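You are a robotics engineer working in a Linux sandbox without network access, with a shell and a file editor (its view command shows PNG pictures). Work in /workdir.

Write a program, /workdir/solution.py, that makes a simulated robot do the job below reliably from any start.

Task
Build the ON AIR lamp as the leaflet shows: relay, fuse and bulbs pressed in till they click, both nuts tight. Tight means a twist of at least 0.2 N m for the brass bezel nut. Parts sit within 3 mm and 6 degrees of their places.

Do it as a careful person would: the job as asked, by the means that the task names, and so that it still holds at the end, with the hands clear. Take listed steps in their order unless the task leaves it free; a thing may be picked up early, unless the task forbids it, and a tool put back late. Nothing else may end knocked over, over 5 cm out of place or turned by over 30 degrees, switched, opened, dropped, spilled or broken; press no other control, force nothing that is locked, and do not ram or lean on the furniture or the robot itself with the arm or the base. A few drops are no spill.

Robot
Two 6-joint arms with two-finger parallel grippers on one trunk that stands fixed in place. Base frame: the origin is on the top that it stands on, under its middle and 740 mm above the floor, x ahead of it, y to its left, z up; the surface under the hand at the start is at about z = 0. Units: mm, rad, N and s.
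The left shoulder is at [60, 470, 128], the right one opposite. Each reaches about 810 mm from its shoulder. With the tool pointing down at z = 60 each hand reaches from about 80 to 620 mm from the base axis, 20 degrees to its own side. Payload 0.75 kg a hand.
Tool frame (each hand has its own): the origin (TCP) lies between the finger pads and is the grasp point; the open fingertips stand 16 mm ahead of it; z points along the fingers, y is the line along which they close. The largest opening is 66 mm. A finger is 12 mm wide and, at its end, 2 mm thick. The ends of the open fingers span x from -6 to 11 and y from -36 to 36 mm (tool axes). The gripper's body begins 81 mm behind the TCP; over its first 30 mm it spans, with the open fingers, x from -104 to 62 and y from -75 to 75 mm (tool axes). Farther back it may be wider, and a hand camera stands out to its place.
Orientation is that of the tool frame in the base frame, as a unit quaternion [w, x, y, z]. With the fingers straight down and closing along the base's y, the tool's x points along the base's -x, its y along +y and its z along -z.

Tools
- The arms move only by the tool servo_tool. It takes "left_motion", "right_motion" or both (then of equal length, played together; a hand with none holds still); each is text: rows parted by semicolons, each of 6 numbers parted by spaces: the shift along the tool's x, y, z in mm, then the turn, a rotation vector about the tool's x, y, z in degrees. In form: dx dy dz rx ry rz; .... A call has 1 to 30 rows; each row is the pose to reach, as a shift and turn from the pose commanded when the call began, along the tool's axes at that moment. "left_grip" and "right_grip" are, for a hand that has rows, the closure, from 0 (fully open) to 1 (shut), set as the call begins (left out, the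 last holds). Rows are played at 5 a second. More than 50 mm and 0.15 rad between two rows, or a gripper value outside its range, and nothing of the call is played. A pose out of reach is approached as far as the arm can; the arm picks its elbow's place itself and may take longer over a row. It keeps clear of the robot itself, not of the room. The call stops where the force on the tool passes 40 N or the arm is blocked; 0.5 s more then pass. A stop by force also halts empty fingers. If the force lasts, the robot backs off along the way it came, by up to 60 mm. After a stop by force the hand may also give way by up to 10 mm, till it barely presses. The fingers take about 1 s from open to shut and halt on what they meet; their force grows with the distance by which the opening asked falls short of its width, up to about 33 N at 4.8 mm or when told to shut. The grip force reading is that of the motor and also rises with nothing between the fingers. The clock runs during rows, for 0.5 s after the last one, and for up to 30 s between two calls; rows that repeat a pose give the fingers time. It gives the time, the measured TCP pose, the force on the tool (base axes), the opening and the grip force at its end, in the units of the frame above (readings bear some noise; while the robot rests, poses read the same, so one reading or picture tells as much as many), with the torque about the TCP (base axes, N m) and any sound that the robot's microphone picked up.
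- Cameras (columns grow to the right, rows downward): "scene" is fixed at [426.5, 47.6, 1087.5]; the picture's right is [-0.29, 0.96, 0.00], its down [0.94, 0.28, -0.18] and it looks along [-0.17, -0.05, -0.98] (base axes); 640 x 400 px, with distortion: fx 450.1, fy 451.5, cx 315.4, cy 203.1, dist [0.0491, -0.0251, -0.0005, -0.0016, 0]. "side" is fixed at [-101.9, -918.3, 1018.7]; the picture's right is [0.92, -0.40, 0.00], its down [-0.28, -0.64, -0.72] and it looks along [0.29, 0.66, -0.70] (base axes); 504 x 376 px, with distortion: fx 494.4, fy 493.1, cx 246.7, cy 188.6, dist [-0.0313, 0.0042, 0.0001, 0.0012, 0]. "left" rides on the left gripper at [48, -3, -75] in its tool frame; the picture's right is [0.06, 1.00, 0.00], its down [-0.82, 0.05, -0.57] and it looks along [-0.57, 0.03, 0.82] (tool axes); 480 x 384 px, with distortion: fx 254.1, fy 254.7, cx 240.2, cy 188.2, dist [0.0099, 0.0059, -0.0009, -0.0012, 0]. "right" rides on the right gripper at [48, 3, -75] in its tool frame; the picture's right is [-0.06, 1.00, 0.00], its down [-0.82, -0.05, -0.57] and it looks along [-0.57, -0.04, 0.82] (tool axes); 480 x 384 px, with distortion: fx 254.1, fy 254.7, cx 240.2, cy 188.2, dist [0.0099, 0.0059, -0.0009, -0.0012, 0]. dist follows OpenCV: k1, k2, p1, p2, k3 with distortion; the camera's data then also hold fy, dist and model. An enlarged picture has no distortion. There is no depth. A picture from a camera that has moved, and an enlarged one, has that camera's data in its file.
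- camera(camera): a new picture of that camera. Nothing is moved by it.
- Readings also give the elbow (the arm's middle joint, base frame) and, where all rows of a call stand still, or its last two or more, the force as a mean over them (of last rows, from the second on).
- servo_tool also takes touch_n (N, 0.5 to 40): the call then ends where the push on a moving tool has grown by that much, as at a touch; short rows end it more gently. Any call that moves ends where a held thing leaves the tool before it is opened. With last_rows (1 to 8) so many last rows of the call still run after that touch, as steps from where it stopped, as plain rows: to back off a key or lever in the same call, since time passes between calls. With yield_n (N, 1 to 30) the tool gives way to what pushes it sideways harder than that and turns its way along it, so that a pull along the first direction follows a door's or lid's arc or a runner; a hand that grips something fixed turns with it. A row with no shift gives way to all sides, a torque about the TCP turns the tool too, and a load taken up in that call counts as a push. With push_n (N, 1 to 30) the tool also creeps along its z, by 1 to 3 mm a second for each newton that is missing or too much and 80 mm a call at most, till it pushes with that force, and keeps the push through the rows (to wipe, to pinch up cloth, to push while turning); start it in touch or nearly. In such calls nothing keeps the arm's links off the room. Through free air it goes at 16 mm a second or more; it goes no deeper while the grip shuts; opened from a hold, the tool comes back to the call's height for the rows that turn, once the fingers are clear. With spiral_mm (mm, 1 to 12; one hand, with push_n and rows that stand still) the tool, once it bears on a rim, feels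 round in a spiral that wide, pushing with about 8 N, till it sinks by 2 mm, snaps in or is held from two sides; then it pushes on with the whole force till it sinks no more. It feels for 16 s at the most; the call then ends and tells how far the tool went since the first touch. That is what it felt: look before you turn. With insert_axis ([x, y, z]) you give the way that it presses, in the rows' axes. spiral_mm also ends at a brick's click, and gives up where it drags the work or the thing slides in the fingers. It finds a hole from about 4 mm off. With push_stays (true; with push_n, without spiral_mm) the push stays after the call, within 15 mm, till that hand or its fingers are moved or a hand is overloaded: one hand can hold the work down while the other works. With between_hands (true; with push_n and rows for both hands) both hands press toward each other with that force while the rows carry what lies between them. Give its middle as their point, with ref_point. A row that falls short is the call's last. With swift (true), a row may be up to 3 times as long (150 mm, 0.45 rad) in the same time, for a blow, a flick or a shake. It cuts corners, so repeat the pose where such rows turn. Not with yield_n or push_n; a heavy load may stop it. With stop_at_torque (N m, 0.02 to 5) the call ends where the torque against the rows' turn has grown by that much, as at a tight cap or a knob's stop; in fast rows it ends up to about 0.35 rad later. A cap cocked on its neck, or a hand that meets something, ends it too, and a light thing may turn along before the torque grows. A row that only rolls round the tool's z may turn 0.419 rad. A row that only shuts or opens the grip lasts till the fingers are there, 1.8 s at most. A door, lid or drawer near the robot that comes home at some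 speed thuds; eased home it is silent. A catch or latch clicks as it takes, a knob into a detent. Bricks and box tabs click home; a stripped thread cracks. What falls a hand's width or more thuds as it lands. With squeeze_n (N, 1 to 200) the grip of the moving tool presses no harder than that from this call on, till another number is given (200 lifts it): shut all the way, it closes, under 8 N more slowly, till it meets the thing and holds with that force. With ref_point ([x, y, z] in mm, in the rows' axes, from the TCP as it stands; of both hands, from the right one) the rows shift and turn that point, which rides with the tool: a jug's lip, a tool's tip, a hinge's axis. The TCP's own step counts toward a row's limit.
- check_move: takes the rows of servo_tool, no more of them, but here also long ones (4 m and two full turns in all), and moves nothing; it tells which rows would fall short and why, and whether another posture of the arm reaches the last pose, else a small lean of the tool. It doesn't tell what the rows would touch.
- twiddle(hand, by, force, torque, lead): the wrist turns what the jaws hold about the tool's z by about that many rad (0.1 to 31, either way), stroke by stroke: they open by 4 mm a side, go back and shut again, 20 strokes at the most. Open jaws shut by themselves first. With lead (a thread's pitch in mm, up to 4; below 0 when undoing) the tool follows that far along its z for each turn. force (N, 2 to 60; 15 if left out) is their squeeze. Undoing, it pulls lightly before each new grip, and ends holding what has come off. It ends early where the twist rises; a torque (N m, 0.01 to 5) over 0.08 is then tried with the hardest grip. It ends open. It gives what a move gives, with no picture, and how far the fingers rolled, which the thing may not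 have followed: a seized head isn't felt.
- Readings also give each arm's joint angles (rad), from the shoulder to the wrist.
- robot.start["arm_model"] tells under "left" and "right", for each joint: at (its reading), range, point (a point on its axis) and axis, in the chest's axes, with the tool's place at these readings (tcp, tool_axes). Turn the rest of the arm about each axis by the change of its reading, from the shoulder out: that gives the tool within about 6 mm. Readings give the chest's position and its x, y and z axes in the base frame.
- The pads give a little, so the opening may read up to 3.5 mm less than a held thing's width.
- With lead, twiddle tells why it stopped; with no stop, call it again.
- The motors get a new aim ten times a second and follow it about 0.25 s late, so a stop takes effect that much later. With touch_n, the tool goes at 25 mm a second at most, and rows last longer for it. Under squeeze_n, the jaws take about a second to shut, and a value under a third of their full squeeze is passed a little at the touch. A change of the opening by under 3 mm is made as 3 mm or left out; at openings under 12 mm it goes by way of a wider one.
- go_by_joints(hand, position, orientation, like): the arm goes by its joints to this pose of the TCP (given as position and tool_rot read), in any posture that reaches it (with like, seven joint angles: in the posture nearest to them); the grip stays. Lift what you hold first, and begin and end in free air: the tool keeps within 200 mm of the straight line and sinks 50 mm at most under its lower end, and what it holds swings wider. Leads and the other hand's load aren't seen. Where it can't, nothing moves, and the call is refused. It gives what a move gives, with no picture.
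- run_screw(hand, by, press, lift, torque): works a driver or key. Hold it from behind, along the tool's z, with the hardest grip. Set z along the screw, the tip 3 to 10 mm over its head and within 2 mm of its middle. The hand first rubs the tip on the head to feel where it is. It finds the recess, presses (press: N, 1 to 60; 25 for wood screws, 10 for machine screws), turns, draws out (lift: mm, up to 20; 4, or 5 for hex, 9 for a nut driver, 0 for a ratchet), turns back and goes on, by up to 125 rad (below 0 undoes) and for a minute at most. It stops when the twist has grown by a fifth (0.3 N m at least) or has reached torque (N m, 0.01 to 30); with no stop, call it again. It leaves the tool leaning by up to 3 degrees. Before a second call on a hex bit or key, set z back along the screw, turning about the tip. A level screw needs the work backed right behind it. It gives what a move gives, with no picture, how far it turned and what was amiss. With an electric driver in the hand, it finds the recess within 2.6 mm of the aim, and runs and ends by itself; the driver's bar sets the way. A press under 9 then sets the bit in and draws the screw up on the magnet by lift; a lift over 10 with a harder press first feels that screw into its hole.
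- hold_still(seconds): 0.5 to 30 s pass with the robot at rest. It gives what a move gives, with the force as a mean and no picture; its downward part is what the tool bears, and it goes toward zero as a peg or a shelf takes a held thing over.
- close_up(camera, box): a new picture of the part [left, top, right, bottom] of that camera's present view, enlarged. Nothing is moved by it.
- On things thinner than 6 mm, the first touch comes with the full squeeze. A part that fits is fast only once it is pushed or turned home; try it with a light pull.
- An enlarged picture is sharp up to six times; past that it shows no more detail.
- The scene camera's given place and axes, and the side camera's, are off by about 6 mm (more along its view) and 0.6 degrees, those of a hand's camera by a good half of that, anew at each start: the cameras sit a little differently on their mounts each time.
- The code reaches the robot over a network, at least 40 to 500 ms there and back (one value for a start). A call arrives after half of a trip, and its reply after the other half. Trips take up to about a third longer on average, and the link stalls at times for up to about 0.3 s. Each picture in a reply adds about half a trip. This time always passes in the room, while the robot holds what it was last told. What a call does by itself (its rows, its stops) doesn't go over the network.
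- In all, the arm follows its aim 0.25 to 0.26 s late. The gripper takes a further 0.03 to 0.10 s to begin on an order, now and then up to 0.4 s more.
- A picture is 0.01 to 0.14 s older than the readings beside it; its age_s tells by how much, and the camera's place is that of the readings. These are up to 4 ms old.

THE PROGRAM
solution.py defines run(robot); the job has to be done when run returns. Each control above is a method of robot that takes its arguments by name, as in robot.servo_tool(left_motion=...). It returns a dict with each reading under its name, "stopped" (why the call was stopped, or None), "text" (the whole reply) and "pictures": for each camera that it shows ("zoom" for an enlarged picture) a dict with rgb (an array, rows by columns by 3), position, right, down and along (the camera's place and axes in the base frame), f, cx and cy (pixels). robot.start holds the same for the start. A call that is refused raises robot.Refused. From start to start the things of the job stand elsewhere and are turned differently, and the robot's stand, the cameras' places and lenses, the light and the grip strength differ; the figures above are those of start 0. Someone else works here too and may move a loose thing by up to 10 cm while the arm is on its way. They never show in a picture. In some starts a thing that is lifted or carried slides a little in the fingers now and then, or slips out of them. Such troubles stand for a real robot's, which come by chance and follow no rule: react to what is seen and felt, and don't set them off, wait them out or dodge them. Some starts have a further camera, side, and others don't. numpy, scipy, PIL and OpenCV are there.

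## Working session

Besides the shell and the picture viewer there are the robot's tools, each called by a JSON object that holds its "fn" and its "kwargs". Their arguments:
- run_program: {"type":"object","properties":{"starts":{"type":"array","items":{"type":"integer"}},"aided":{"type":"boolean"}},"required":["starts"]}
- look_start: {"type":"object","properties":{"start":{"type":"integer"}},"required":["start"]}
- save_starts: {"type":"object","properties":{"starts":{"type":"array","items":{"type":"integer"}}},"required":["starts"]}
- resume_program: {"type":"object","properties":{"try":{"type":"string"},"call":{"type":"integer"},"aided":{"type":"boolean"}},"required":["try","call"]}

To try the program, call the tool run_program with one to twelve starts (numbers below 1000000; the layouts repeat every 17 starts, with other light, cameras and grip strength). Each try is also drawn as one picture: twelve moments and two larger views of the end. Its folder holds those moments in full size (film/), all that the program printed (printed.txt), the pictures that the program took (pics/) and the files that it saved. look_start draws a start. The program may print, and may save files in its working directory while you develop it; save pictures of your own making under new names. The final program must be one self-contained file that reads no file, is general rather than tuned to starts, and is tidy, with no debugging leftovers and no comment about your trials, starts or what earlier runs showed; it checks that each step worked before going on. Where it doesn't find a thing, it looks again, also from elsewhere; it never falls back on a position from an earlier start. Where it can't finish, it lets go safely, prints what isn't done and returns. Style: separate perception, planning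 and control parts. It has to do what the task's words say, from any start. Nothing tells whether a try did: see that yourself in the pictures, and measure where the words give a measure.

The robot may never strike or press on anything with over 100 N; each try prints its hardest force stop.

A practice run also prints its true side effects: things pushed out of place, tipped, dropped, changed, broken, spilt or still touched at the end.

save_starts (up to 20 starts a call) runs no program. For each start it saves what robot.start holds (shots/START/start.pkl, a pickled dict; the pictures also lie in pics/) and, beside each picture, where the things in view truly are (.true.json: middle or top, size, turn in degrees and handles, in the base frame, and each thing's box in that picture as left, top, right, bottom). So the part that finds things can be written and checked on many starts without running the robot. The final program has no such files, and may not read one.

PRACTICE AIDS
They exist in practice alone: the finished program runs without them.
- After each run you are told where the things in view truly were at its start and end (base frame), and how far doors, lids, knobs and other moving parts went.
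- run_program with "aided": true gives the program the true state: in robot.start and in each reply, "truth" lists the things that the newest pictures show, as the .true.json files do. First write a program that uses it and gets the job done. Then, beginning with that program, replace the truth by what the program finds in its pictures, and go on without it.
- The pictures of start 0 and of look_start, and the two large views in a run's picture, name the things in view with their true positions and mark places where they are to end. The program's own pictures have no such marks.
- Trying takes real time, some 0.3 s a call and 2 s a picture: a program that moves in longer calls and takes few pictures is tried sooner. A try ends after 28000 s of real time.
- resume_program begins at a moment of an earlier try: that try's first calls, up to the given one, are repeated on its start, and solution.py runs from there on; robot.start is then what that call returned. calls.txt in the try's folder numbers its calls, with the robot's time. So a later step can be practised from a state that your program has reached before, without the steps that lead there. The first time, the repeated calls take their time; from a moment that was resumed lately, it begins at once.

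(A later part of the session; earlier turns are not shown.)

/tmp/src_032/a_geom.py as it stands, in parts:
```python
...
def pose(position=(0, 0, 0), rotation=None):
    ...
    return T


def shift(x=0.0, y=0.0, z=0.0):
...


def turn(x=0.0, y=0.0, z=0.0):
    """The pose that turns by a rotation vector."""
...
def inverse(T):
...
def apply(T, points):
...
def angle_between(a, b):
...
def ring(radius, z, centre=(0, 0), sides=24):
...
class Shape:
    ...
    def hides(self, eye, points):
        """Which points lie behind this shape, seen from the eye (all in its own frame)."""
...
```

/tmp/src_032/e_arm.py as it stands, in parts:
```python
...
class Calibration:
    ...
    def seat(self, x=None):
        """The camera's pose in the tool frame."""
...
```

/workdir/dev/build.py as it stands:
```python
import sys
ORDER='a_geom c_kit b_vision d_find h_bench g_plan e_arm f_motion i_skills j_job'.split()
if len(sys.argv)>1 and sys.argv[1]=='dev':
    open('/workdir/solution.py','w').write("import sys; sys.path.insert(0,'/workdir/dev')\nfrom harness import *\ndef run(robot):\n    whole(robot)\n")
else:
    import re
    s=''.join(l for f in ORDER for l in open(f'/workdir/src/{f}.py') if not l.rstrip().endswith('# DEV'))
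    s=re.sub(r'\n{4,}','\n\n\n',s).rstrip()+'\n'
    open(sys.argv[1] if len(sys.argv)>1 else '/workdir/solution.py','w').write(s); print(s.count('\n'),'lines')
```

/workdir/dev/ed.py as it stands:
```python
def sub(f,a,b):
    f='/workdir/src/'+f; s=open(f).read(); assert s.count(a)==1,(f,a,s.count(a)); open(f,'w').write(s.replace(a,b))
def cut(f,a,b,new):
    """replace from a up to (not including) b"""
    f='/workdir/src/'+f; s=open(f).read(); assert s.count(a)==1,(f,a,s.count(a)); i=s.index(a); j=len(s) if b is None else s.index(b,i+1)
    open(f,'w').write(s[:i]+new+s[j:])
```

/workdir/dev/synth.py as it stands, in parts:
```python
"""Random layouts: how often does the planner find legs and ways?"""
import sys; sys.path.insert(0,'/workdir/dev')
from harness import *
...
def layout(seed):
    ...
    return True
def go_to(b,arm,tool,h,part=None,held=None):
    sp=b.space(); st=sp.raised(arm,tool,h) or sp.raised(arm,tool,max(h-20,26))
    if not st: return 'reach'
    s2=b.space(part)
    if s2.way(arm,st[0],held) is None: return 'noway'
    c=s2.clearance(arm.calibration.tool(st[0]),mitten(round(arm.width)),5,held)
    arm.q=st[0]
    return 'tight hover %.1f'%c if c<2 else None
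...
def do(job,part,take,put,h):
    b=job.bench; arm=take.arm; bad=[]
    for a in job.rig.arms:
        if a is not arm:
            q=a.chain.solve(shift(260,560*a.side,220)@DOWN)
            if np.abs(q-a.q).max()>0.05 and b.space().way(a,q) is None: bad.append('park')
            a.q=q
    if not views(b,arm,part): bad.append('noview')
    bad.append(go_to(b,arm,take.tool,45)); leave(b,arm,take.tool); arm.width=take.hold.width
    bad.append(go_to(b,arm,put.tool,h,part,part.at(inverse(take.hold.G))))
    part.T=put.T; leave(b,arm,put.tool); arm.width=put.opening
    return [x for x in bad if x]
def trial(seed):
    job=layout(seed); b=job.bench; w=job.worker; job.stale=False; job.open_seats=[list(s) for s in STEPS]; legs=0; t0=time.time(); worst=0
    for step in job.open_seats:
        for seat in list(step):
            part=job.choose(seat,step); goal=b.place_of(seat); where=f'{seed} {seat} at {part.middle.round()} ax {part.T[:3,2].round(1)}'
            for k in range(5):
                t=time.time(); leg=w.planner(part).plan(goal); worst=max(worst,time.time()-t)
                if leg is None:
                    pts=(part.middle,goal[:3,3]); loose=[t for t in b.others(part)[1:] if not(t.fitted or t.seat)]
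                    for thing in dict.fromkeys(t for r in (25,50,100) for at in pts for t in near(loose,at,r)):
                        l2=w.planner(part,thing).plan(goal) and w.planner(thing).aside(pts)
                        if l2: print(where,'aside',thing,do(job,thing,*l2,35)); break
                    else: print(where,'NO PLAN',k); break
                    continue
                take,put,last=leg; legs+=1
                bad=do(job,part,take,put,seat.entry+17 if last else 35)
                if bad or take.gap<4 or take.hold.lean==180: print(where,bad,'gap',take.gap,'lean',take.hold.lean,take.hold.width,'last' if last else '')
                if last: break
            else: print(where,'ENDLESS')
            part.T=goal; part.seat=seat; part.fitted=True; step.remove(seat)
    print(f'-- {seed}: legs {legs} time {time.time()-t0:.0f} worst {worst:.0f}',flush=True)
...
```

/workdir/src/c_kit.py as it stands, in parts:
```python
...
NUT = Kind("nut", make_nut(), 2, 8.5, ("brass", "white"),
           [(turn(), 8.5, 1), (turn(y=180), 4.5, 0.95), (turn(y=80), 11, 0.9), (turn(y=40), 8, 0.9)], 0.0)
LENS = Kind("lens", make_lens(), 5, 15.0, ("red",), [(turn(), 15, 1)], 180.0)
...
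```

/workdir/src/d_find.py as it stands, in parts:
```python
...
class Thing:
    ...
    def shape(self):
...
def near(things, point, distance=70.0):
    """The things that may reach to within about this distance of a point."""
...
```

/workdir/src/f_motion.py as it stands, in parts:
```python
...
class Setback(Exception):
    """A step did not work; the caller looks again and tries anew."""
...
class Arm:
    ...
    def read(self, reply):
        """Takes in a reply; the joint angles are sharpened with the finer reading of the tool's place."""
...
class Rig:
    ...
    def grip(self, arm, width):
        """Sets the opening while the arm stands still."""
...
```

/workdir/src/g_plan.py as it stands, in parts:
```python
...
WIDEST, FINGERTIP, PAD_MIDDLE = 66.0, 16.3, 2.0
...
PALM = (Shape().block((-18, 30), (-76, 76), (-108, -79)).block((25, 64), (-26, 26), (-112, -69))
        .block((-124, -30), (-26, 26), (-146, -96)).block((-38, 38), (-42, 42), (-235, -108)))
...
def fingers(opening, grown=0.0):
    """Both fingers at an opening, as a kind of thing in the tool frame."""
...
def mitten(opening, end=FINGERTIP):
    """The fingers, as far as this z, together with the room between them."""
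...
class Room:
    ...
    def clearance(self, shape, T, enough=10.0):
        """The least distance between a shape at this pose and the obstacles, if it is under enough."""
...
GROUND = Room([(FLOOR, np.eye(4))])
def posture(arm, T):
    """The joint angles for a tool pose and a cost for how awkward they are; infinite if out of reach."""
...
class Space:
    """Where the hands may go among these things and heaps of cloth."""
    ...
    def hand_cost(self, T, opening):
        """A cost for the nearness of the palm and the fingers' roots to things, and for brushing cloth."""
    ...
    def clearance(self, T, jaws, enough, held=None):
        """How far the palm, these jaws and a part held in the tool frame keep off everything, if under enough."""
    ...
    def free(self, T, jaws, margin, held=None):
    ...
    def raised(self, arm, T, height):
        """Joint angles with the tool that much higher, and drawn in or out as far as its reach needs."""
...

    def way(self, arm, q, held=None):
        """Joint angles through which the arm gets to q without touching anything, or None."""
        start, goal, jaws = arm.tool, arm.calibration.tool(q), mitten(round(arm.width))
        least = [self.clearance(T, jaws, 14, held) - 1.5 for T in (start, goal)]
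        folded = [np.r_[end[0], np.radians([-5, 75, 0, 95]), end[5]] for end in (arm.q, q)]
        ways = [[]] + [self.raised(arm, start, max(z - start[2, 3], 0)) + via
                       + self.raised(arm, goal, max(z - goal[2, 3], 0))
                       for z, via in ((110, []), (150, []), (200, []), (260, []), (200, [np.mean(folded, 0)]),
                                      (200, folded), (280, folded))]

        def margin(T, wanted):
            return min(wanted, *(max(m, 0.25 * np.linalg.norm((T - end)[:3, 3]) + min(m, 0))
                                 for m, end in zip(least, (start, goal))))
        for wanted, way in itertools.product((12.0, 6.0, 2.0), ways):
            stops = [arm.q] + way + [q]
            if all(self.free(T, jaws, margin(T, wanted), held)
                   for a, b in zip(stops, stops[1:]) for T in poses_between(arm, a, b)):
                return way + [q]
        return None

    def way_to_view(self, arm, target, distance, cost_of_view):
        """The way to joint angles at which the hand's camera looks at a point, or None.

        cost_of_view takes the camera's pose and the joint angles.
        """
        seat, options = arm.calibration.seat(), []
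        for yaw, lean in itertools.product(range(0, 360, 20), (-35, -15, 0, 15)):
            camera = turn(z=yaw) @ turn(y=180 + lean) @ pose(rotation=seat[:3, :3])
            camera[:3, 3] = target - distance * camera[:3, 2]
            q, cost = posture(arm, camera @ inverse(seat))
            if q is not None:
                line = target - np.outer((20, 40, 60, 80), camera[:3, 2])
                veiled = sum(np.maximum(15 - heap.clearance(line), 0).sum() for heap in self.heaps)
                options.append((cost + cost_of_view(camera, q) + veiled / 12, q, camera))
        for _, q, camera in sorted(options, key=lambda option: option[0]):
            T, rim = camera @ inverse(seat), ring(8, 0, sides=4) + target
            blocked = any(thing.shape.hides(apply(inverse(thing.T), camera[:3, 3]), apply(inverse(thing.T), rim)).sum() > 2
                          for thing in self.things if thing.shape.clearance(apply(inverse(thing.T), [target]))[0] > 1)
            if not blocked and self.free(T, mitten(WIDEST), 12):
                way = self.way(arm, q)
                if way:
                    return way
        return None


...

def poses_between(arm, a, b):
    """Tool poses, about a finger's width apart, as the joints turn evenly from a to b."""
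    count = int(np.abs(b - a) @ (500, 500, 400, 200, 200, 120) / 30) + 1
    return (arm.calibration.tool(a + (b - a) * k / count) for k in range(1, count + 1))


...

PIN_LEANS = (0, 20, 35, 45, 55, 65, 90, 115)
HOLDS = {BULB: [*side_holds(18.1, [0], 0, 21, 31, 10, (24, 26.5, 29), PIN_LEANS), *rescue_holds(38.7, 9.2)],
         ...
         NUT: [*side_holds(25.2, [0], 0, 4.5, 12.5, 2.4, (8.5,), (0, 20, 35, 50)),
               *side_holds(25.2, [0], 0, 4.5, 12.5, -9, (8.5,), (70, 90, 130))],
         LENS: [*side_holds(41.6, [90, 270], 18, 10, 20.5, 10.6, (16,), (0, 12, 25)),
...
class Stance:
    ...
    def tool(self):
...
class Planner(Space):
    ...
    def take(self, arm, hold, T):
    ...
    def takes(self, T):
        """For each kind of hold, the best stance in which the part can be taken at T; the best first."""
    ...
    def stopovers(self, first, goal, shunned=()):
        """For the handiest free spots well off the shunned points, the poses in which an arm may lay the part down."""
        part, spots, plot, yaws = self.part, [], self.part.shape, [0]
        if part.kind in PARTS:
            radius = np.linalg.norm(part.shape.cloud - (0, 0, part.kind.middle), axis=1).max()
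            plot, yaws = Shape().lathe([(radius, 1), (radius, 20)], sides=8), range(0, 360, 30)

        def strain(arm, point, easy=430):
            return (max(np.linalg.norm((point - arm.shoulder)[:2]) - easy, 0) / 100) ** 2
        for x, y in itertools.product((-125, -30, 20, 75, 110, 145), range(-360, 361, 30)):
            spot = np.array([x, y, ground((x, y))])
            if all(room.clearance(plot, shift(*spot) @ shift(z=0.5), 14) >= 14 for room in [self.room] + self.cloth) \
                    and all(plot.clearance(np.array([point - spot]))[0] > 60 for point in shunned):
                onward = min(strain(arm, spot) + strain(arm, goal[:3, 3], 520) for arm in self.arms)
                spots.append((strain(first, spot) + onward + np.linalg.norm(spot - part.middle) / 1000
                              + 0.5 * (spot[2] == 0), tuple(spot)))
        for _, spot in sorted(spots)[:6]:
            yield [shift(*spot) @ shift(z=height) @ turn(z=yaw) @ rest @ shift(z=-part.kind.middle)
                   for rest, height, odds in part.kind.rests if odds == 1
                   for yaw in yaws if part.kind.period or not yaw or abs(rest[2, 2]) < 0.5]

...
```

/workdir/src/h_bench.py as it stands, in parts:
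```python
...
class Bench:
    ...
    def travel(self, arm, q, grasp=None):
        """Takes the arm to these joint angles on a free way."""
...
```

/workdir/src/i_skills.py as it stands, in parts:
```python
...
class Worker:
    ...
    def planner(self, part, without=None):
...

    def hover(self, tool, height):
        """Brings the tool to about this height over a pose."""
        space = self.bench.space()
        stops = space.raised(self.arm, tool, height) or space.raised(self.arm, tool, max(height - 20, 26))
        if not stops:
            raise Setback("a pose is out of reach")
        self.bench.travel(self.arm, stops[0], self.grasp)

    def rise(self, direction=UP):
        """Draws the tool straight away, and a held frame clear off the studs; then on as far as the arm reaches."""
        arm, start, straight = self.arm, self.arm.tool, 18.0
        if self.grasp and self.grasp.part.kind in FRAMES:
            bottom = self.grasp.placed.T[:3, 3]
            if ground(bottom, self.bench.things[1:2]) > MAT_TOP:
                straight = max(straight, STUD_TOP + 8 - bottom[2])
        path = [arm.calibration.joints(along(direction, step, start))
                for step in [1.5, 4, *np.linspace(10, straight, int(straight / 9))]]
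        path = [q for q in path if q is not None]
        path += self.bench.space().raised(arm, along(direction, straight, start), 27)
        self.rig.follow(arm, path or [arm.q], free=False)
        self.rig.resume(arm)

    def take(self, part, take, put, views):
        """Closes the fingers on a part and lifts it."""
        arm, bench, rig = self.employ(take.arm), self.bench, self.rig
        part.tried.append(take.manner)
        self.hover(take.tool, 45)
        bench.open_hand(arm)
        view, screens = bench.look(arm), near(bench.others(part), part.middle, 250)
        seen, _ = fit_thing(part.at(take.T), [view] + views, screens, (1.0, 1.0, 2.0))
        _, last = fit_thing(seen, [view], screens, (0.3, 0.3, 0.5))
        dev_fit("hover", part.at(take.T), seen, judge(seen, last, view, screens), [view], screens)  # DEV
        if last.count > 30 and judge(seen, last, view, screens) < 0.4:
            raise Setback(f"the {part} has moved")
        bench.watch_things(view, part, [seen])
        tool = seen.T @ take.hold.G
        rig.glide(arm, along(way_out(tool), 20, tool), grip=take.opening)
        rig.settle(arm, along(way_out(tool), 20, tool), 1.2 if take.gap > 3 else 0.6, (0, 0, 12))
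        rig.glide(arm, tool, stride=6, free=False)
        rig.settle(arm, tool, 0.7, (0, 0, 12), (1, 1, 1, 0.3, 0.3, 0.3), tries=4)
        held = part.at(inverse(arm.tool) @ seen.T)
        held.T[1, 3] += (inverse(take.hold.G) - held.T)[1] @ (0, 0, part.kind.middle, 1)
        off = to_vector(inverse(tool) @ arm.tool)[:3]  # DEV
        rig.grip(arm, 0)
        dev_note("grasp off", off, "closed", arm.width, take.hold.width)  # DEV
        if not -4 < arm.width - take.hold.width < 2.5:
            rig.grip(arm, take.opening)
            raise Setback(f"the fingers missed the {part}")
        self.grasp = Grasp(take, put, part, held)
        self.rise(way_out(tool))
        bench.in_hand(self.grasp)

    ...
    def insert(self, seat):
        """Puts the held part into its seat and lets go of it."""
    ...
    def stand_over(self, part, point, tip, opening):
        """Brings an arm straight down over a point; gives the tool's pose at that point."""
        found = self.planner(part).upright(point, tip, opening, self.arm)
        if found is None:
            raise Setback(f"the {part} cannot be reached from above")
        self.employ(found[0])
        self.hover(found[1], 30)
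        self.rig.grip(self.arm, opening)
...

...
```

```bash
cd /workdir; cat > /tmp/e2.py <<'E'
import sys; sys.path.insert(0,'/workdir/dev')
from ed import *
sub('g_plan.py','PIN_LEANS = (0, 20, 35, 45, 55, 65, 90, 115)','PIN_LEANS = (0, 20, 35, 45, 55, 65, 90, 115, 140)')
sub('c_kit.py','(turn(y=80), 11, 0.9), (turn(y=40), 8, 0.9)','(turn(y=90), 12.6, 0.9), (turn(y=40), 8, 0.85)')
sub('g_plan.py','''        for _, spot in sorted(spots)[:6]:
''','''        tilt = angle_between(part.T[:3, 2], UP)
        rests = [rest for rest in part.kind.rests if tilt - 105 < angle_between(rest[0][:3, 2], UP) < 100]
        for _, spot in sorted(spots)[:6]:
''')
sub('g_plan.py','for rest, height, odds in part.kind.rests if odds == 1','for rest, height, odds in rests if odds == rests[0][2]')
sub('g_plan.py','(8.5,), (70, 90, 130))','(8.5,), (70, 90, 130, 150))')
E
python /tmp/e2.py; cat > /tmp/t9.py <<'E'
import sys; sys.path.insert(0,'/workdir/dev')
from synth import *
import synth
orig=Space.way
def way(self,arm,q,held=None):
    r=orig(self,arm,q,held)
    if r is None and synth.DBG:
        start, goal, jaws = arm.tool, arm.calibration.tool(q), mitten(round(arm.width))
        print('NOWAY',arm.name,bool(held),start[:3,3].round(),goal[:3,3].round(),np.degrees(arm.q).round(),np.degrees(q).round(),[round(self.clearance(T,jaws,14,held),1) for T in (start,goal)])
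        folded = [np.r_[end[0], np.radians([-5, 75, 0, 95]), end[5]] for end in (arm.q, q)]
        for z,via in ((110, []), (200, []), (280, folded)):
            w=self.raised(arm, start, max(z - start[2, 3], 0)) + via + self.raised(arm, goal, max(z - goal[2, 3], 0))
            st=[arm.q]+w+[q]; out=[]
            for k,(a,b) in enumerate(zip(st,st[1:])):
                c=[(self.clearance(T,jaws,14,held),T) for T in poses_between(arm,a,b)]; m,T=min(c,key=lambda x:x[0])
                who=[round(r.clearance(s,T,14)) for s in (jaws,PALM) for r in (GROUND,self.room)]
                out.append((round(m),T[:3,3].round().astype(int).tolist(),who) if m<2 else 'ok')
            print('   ',z,out)
    return r
Space.way=way
g=synth.go_to
def go_to(*a):
    synth.DBG=True; r=g(*a); synth.DBG=False; return r
synth.go_to=go_to; synth.DBG=False
for s in map(int,sys.argv[1:]): trial(s)
E
export OMP_NUM_THREADS=1 OPENBLAS_NUM_THREADS=1; (python /tmp/t9.py 2 5 8 10 > /tmp/s1.txt 2>&1 & python /tmp/t9.py 12 20 21 23 > /tmp/s2.txt 2>&1; wait); cat /tmp/s1.txt /tmp/s2.txt | sed 's/  */ /g; s/\[ /[/g; s/np.float64//g' | grep -v "\[\] gap" | cut -c1-190
```

```text
NOWAY right True [125. -265. 77.] [-13. 72. 75.] [28. 3. 121. 27. 36. 130.] [88. 56. 49. -61. 82. 103.] [14, (11.5)]
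 110 ['ok', (-4, [99, -90, 80], [14, 10, 14, 14]), (1, [-16, 62, 101], [14, 14, 14, 1])]
 200 ['ok', (-18, [-14, 39, 199], [14, 14, 14, -18]), (-11, [-20, 49, 183], [14, 14, 14, -11])]
 280 ['ok', 'ok', (-3, [-180, -135, 338], [14, 14, 14, -3]), (-57, [-101, -66, 305], [14, 14, 14, -57]), (-36, [-28, 23, 263], [14, 14, 14, -36])]
2 bulb at [128. -260. 19.] ax [-0.5 -0.9 0. ] ['noway'] gap 2.5 lean 65 18.1 last
-- 2: legs 18 time 19 worst 2
NOWAY left True [-111. 245. 63.] [-8. -20. 76.] [82. 9. 125. -17. 87. 157.] [79. 17. 109. -58. 38. -88.] [14, 14]
 110 ['ok', (-4, [-12, 24, 100], [14, 14, 14, -4]), 'ok']
 200 ['ok', (-6, [-16, 25, 187], [14, 14, 14, -6]), 'ok']
 280 ['ok', (-14, [-130, 70, 339], [14, 14, 14, -14]), 'ok', 'ok']
5 bulb at [-108. 250. 9.] ax [-0.4 -0.9 0. ] ['noway'] gap 7 lean 45 18.1 last
-- 5: legs 19 time 21 worst 2
NOWAY left True [-74. -219. 69.] [-6. 120. 74.] [78. 44. 60. 6. 38. 148.] [83. 10. 127. -65. 61. 128.] [14, 14]
 110 ['ok', (-6, [-48, -69, 80], [14, 14, 14, -6]), 'ok']
 200 ['ok', (-7, [-42, -79, 186], [14, 14, 14, -7]), 'ok']
 280 ['ok', (-5, [-96, -85, 307], [14, 14, 14, -5]), 'ok', 'ok', 'ok']
8 bulb at [-69. -225. 19.] ax [0.2 1. 0. ] ['noway'] gap 7 lean 55 18.1 last
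-- 8: legs 20 time 40 worst 14
10 relay at [114. 194. 23.] ax [-0. 0. -1.] NO PLAN 0
NOWAY left True [-112. 225. 63.] [-8. -20. 76.] [94. -6. 146. -78. 37. 117.] [81. 34. 81. -51. 47. -99.] [14, 14]
 110 ['ok', (-36, [-63, 71, 132], [14, 14, 14, -36]), 'ok']
 200 ['ok', (-38, [-65, 74, 229], [14, 14, 14, -38]), 'ok']
 280 ['ok', 'ok', (-19, [-174, 166, 346], [14, 14, 14, -19]), (-9, [-47, 35, 303], [14, 14, 14, -9]), 'ok']
10 bulb at [-107. 221. 9.] ax [-0.8 0.7 0. ] ['noway'] gap 7 lean 45 18.1 last
-- 10: legs 17 time 29 worst 8
NOWAY right True [57. -194. 73.] [-9. 72. 76.] [44. 28. 83. 13. 91. 26.] [89. 58. 47. -65. 83. 101.] [14, 14]
 110 ['ok', (0, [76, -86, 75], [14, 2, 14, 14]), 'ok']
 200 ['ok', (2, [-14, 58, 200], [14, 14, 14, 2]), 'ok']
 280 ['ok', 'ok', 'ok', (-42, [-35, 6, 282], [14, 14, 14, -42]), (-32, [-27, 24, 263], [14, 14, 14, -32])]
12 bulb at [51. -196. 19.] ax [1. 0.2 0. ] ['noway'] gap 4 lean 65 18.1 last
-- 12: legs 18 time 19 worst 4
20 relay at [-9. -280. 23.] ax [0. -0. -1.] NO PLAN 0
NOWAY right True [-109. -331. 63.] [-6. -30. 76.] [102. -9. 148. -37. 69. 141.] [75. 16. 111. -57. 23. -99.] [(12.5), 14]
 110 ['ok', (-27, [-59, -116, 103], [14, 14, 14, -27]), 'ok']
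 200 ['ok', (-27, [-63, -118, 192], [14, 14, 14, -27]), 'ok']
 280 ['ok', (-16, [-267, -141, 338], [14, 14, 14, -16]), (-36, [-143, -139, 338], [14, 14, 14, -36]), 'ok', 'ok']
20 bulb at [-103. -332. 9.] ax [-1. 0.2 0. ] ['noway'] gap 7 lean 45 18.1 last
NOWAY right True [83. -316. 74.] [-11. 72. 77.] [17. -3. 131. 43. 45. 121.] [88. 56. 49. -61. 82. 102.] [14, (11.9)]
 110 ['ok', (-11, [102, -135, 77], [14, 5, 14, 14]), (1, [-15, 62, 102], [14, 14, 14, 1])]
 200 ['ok', (-17, [-12, 38, 199], [14, 14, 14, -17]), (-11, [-19, 49, 183], [14, 14, 14, -11])]
 280 ['ok', 'ok', (-2, [-179, -135, 338], [14, 14, 14, -2]), (-57, [-100, -66, 305], [14, 14, 14, -57]), (-36, [-27, 23, 263], [14, 14, 14, -36])]
20 bulb at [82. -305. 19.] ax [-0.6 -0.8 0. ] ['noway'] gap 2.5 lean 65 18.1 last
-- 20: legs 17 time 24 worst 2
NOWAY right True [-112. -230. 61.] [5. 24. 73.] [88. 12. 116. -23. 80. -36.] [85. 44. 68. -58. 74. 104.] [(7.0), (9.2)]
 110 ['ok', (-23, [-38, -69, 110], [14, 14, 14, -23]), 'ok']
 200 ['ok', (-23, [-39, -68, 202], [14, 14, 14, -23]), 'ok']
 280 [(-4, [-107, -210, 175], [14, 14, 14, -4]), (-30, [-186, -135, 344], [14, 14, 14, -30]), (-29, [-184, -135, 344], [14, 14, 14, -29]), (-5, [-28, -15, 292], [14, 14, 14, -5]), 'ok']
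21 relay at [-107. -235. 9.] ax [-0.7 0.7 0. ] ['noway'] gap 7 lean 55 21.6 last
-- 21: legs 17 time 18 worst 2
NOWAY right False [-12. 58. 97.] [-48. -294. 79.] [86. 49. 54. -51. 80. 98.] [64. -15. 137. -13. 54. -6.] [(1.7), 14]
 110 [(2, [-12, 58, 110], [14, 14, 14, 2]), (-10, [1, 26, 122], [14, 14, 14, -10]), 'ok']
 200 [(-13, [-16, 43, 200], [14, 14, 14, -13]), (-22, [-6, 18, 210], [14, 14, 14, -22]), 'ok']
 280 [(-57, [-29, 0, 280], [14, 14, 14, -57]), (-58, [-55, -30, 291], [14, 14, 14, -58]), 'ok', 'ok', 'ok']
23 bulb at [-44. -297. 19.] ax [0.2 1. 0. ] ['noview', 'noway'] gap 7 lean 90 18.1 
-- 23: legs 18 time 22 worst 3
```

```bash
cd /workdir; cat > /tmp/e3.py <<'E'
import sys; sys.path.insert(0,'/workdir/dev')
from ed import *
cut('g_plan.py','    def way(self, arm, q, held=None):','    def way_to_view(','''    def way(self, arm, q, held=None):
        """Joint angles through which the arm gets to q without touching anything, or None."""
        start, goal, jaws = arm.tool, arm.calibration.tool(q), mitten(round(arm.width))
        least = [self.clearance(T, jaws, 14, held) - 1.5 for T in (start, goal)]

        def clear(stops, wanted):
            def margin(T):
                return min(wanted, *(max(m, 0.25 * np.linalg.norm((T - end)[:3, 3]) + min(m, 0))
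                                     for m, end in zip(least, (start, goal))))
            return all(self.free(T, jaws, margin(T), held)
                       for a, b in zip(stops, stops[1:]) for T in poses_between(arm, a, b))
        lifts = [[self.raised(arm, T, max(z - T[2, 3], 0)) for T in (start, goal)] for z in (110, 150, 200, 260)]
        for wanted in (12.0, 6.0, 2.0) if least[1] > -2 else ():
            for way in [[]] + [up + down for up, down in lifts]:
                if clear([arm.q] + way + [q], wanted):
                    return way + [q]
            roots = [[[end]] + [[end] + lift[k] for lift in lifts[:2] if lift[k] and clear([end] + lift[k], wanted)]
                     for k, end in enumerate((arm.q, q))]
            way = detour(arm, roots, functools.partial(clear, wanted=wanted))
            if way:
                return way[1:]
        return None

''')
sub('g_plan.py','''def poses_between(arm, a, b):
    """Tool poses, about a finger's width apart, as the joints turn evenly from a to b."""
    count = int(np.abs(b - a) @ (500, 500, 400, 200, 200, 120) / 30) + 1
    return (arm.calibration.tool(a + (b - a) * k / count) for k in range(1, count + 1))
''','''def sweep(a, b):
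    """About how far the hand sweeps as the joints turn from a to b."""
    return np.abs(b - a) @ (500, 500, 400, 200, 200, 120)


def poses_between(arm, a, b):
    """Tool poses, about a finger's width apart, as the joints turn evenly from a to b."""
    count = int(sweep(a, b) / 30) + 1
    return (arm.calibration.tool(a + (b - a) * k / count) for k in range(1, count + 1))


def detour(arm, trees, clear):
    """Grows two trees of clear paths toward postures drawn in the open until they meet; gives that path, or None."""
    random, (a, b) = np.random.default_rng(0), (tree[-1][-1] for tree in trees)
    for spread in np.linspace(0.4, 1.6, 150):
        T = arm.calibration.tool(a + random.random() * (b - a) + spread * random.normal(
            (0, -0.15, -0.1, 0, 0.15, 0), (0.3, 0.2, 0.25, 0.4, 0.3, 0.6)))
        q, cost = posture(arm, T)
        if cost < 1.5 and 110 < T[2, 3] < 330 and T[2, 2] < -0.35:
            paths = [min(tree, key=lambda path: sweep(path[-1], q)) + [q] for tree in trees]
            grown = [clear(path[-2:]) for path in paths]
            if all(grown):
                return paths[0] + paths[1][-2::-1]
            for tree, path in itertools.compress(zip(trees, paths), grown):
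                tree.append(path)
    return None
''')
sub('g_plan.py','''        for yaw, lean in itertools.product(range(0, 360, 20), (-35, -15, 0, 15)):
            camera = turn(z=yaw) @ turn(y=180 + lean) @ pose(rotation=seat[:3, :3])
            camera[:3, 3] = target - distance * camera[:3, 2]
''','''        for yaw, lean, farther in itertools.product(range(0, 360, 20), (-35, -15, 0, 15), (0, 50)):
            camera = turn(z=yaw) @ turn(y=180 + lean) @ pose(rotation=seat[:3, :3])
            camera[:3, 3] = target - (distance + farther) * camera[:3, 2]
''')
sub('g_plan.py','cost + cost_of_view(camera, q) + veiled / 12, q','cost + cost_of_view(camera, q) + veiled / 12 + farther / 20, q')
sub('g_plan.py','''        for _, q, camera in sorted(options, key=lambda option: option[0]):
            T, rim = camera @ inverse(seat), ring(8, 0, sides=4) + target
            blocked = any(thing.shape.hides(apply(inverse(thing.T), camera[:3, 3]), apply(inverse(thing.T), rim)).sum() > 2
                          for thing in self.things if thing.shape.clearance(apply(inverse(thing.T), [target]))[0] > 1)
            if not blocked and self.free(T, mitten(WIDEST), 12):
                way = self.way(arm, q)
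                if way:
                    return way
        return None
''','''        rim = ring(8, 0, sides=4) + target
        screens = [(thing.shape, inverse(thing.T)) for thing in self.things if not near([thing], target, 1)]
        stops = (q for _, q, camera in sorted(options, key=lambda option: option[0])
                 if not any(shape.hides(apply(T, camera[:3, 3]), apply(T, rim)).sum() > 2 for shape, T in screens)
                 and self.free(camera @ inverse(seat), mitten(WIDEST), 12))
        return next(filter(None, (self.way(arm, q) for q in itertools.islice(stops, 5))), None)
''')
cut('i_skills.py','    def hover(self','    def rise(','''    def hover(self, tool, height, opening=None):
        """Brings the tool to about this height over a pose; the fingers first close to an opening if it is tight."""
        arm, space = self.arm, self.bench.space()
        stops = space.raised(arm, tool, height) or space.raised(arm, tool, max(height - 20, 26))
        if not stops:
            raise Setback("a pose is out of reach")
        if opening is not None and not space.free(arm.calibration.tool(stops[0]), mitten(round(arm.width)), 6):
            self.rig.grip(arm, opening)
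        self.bench.travel(arm, stops[0], self.grasp)

''')
sub('i_skills.py','self.hover(take.tool, 45)','self.hover(take.tool, 45, take.opening)')
sub('i_skills.py','self.hover(found[1], 30)','self.hover(found[1], 30, opening)')
E
python /tmp/e3.py; python - <<'E'
s=open('/workdir/dev/synth.py').read()
s=s.replace("def go_to(b,arm,tool,h,part=None,held=None):","def go_to(b,arm,tool,h,part=None,held=None,opening=None):").replace("    s2=b.space(part)\n","    s2=b.space(part)\n    if opening and not sp.free(arm.calibration.tool(st[0]),mitten(round(arm.width)),6): arm.width=opening\n").replace("go_to(b,arm,take.tool,45)","go_to(b,arm,take.tool,45,None,None,take.opening)").replace("take.gap<4 or take.hold.lean==180","take.gap<2")
open('/workdir/dev/synth.py','w').write(s)
E
export OMP_NUM_THREADS=1 OPENBLAS_NUM_THREADS=1; (timeout 560 python dev/synth.py 0 22 > /tmp/s1.txt 2>&1 &  timeout 560 python dev/synth.py 22 44 > /tmp/s2.txt 2>&1; wait); cat /tmp/s1.txt /tmp/s2.txt | sed 's/  */ /g; s/\[ /[/g' | grep -v "^--" | cut -c1-150;  cat /tmp/s1.txt /tmp/s2.txt | grep "^--" | awk '{printf "%s/%s ",$6,$8}'
```

```text
3 fuse at [149. 255. 17.] ax [-0.7 0.7 0. ] NO PLAN 0
6 bulb at [104. 206. 19.] ax [-0.6 0.8 0. ] aside grid []
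10 relay at [114. 194. 23.] ax [-0. 0. -1.] NO PLAN 0
15 nut at [132. -189. 15.] ax [-0. -0. -1.] NO PLAN 0
19 relay at [132. -264. 19.] ax [0.5 0.9 0. ] [] gap 1.5 lean 45 21.6 last
19 nut at [188. -444. 5.] ax [-0. -0. -1.] ['tight hover 0.5'] gap 7 lean 150 25.2 
20 relay at [-9. -280. 23.] ax [0. -0. -1.] NO PLAN 0
24 bulb at [151. 259. 19.] ax [-0.2 -1. 0. ] [] gap 1.5 lean 65 18.1 last
29 bulb at [80. -391. 19.] ax [-0.3 -0.9 0. ] ['tight hover 1.6'] gap 7 lean 45 18.1 last
38 nut at [68. -193. 15.] ax [-0. -0. -1.] NO PLAN 0
22/3 15/2 16/2 23/4 26/4 22/2 27/3 17/2 38/14 16/2 31/8 26/2 19/3 13/1 16/2 16/1 24/3 44/7 26/3 22/3 30/2 21/3 16/2 23/4 15/2 17/2 22/2 22/3 24/3 26/5 28/12 21/3 18/3 17/2 28/4 14/2 14/2 26/7 33/5 22/3 25/3 35/4 19/2 24/3 
```

```bash
cd /workdir; cat > /tmp/t10.py <<'E'
import sys; sys.path.insert(0,'/workdir/dev')
from synth import *
job=layout(20); b=job.bench; part=next(t for t in b.things if t.kind is RELAY); P=job.worker.planner(part)
print(part.middle,[(t.manner,round(t.cost,1)) for t in P.takes(part.T)])
print([(d[0].lean,len(d)) for d in HOLDS[RELAY] if d])
for d in HOLDS[RELAY]:
    if d and d[0].lean in (115,140):
        h=d[0]; tool=part.T@h.G; print(h.lean,h.width,tool[:3,3],tool[:3,2],GROUND.clearance(fingers(round(h.width)).shape,tool,2),P.hand_cost(tool,36),posture(P.arms[1],tool)[1])
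E
python /tmp/t10.py
```

```text
[  -8.74 -279.78   23.05] [(('right', 21.6, 6), np.float64(0.5)), (('right', 21.6, 6), np.float64(0.9)), (('right', 21.6, 6), np.float64(0.9))]
[(0, 6), (0, 6), (20, 6), (20, 6), (35, 6), (35, 5), (45, 6), (45, 6), (55, 6), (55, 6), (65, 7), (65, 7), (90, 8), (90, 8), (115, 8), (115, 8), (140, 8), (140, 8), (0, 7), (0, 7), (20, 7), (20, 7), (35, 7), (35, 7), (45, 7), (45, 7), (55, 8), (55, 8), (65, 8), (65, 8), (90, 8), (90, 8), (115, 8), (115, 8), (140, 8), (140, 8), (0, 6), (0, 6), (20, 6), (20, 6), (35, 6), (35, 5), (45, 6), (45, 6), (55, 6), (55, 6), (65, 7), (65, 7), (90, 8), (90, 8), (115, 8), (115, 8), (140, 8), (140, 8), (0, 7), (0, 7), (20, 7), (20, 7), (35, 7), (35, 7), (45, 7), (45, 7), (55, 8), (55, 8), (65, 8), (65, 8), (90, 8), (90, 8), (115, 8), (115, 8), (140, 8), (140, 8), (180, 4), (180, 4), (180, 4), (180, 4), (180, 3), (180, 3), (180, 3), (180, 3)]
115 21.6 [  -8.16 -280.4    24.86] [ 0.62 -0.66 -0.42] 0.7234756114066947 inf 0.19543387678893043
115 21.6 [  -9.32 -279.17   21.24] [ 0.62 -0.66 -0.42] 1.6297833984433474 inf 0.06580360935493818
140 21.6 [  -7.69 -280.9    24.34] [ 0.44 -0.47 -0.77] -3.293250080958579 inf 0.13067090515950677
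140 21.6 [  -9.79 -278.67   21.76] [ 0.44 -0.47 -0.77] -2.6504624712720393 0.5919271835932899 0.039454377220784896
115 21.6 [  -8.16 -280.4    20.86] [ 0.62 -0.66 -0.42] -3.2765243885933053 inf 0.19704970767102725
115 21.6 [  -9.32 -279.17   17.24] [ 0.62 -0.66 -0.42] -2.3702166015566526 inf 0.06589337786104485
140 21.6 [  -7.69 -280.9    20.34] [ 0.44 -0.47 -0.77] -7.293250080958579 inf 0.13241315183509736
140 21.6 [  -9.79 -278.67   17.76] [ 0.44 -0.47 -0.77] -6.650462471272039 0.8720671237346327 0.03986860251808978
115 16.6 [  -9.36 -280.36   24.86] [-0.66 -0.62 -0.42] 0.7234756114066911 inf inf
115 16.6 [  -8.12 -279.21   21.24] [-0.66 -0.62 -0.42] 1.6297833984433456 inf 0.0027889470025645627
140 16.6 [  -9.86 -280.83   24.34] [-0.47 -0.44 -0.77] -3.293250080958579 inf inf
140 16.6 [  -7.62 -278.74   21.76] [-0.47 -0.44 -0.77] -2.6504624712720393 inf 0.002222370169598643
115 16.6 [  -9.36 -280.36   20.86] [-0.66 -0.62 -0.42] -3.276524388593309 inf inf
115 16.6 [  -8.12 -279.21   17.24] [-0.66 -0.62 -0.42] -2.3702166015566544 inf 0.002782903149462333
140 16.6 [  -9.86 -280.83   20.34] [-0.47 -0.44 -0.77] -7.293250080958579 inf inf
140 16.6 [  -7.62 -278.74   17.76] [-0.47 -0.44 -0.77] -6.650462471272039 inf 0.0022242094805386713
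```

```bash
cd /workdir; python - <<'E'
import sys; sys.path.insert(0,'/workdir/dev')
from ed import *
sub('g_plan.py','''        for _, spot in sorted(spots)[:6]:
            yield [shift(*spot) @ shift(z=height) @''','''        drop = 4.0 if tilt > 135 else 0.0  # The fingers reach past a part that was taken on its head.
        for _, spot in sorted(spots)[:6]:
            yield [shift(*spot) @ shift(z=height + drop) @''')
E
export OMP_NUM_THREADS=1; (python dev/synth.py 20 21 & python dev/synth.py 10 11; wait) | cut -c1-150; python dev/build.py /tmp/x.py && python -c "exec(open('/tmp/x.py').read())" && python -m pyflakes /tmp/x.py; python dev/build.py dev; cat solution.py; ls STOP
```

```text
-- 20: legs 19 time 23 worst 2
-- 10: legs 19 time 35 worst 12
2514 lines
import sys; sys.path.insert(0,'/workdir/dev')
from harness import *
def run(robot):
    whole(robot)
python3.13: No module named pyflakes
ls: cannot access 'STOP': No such file or directory
```

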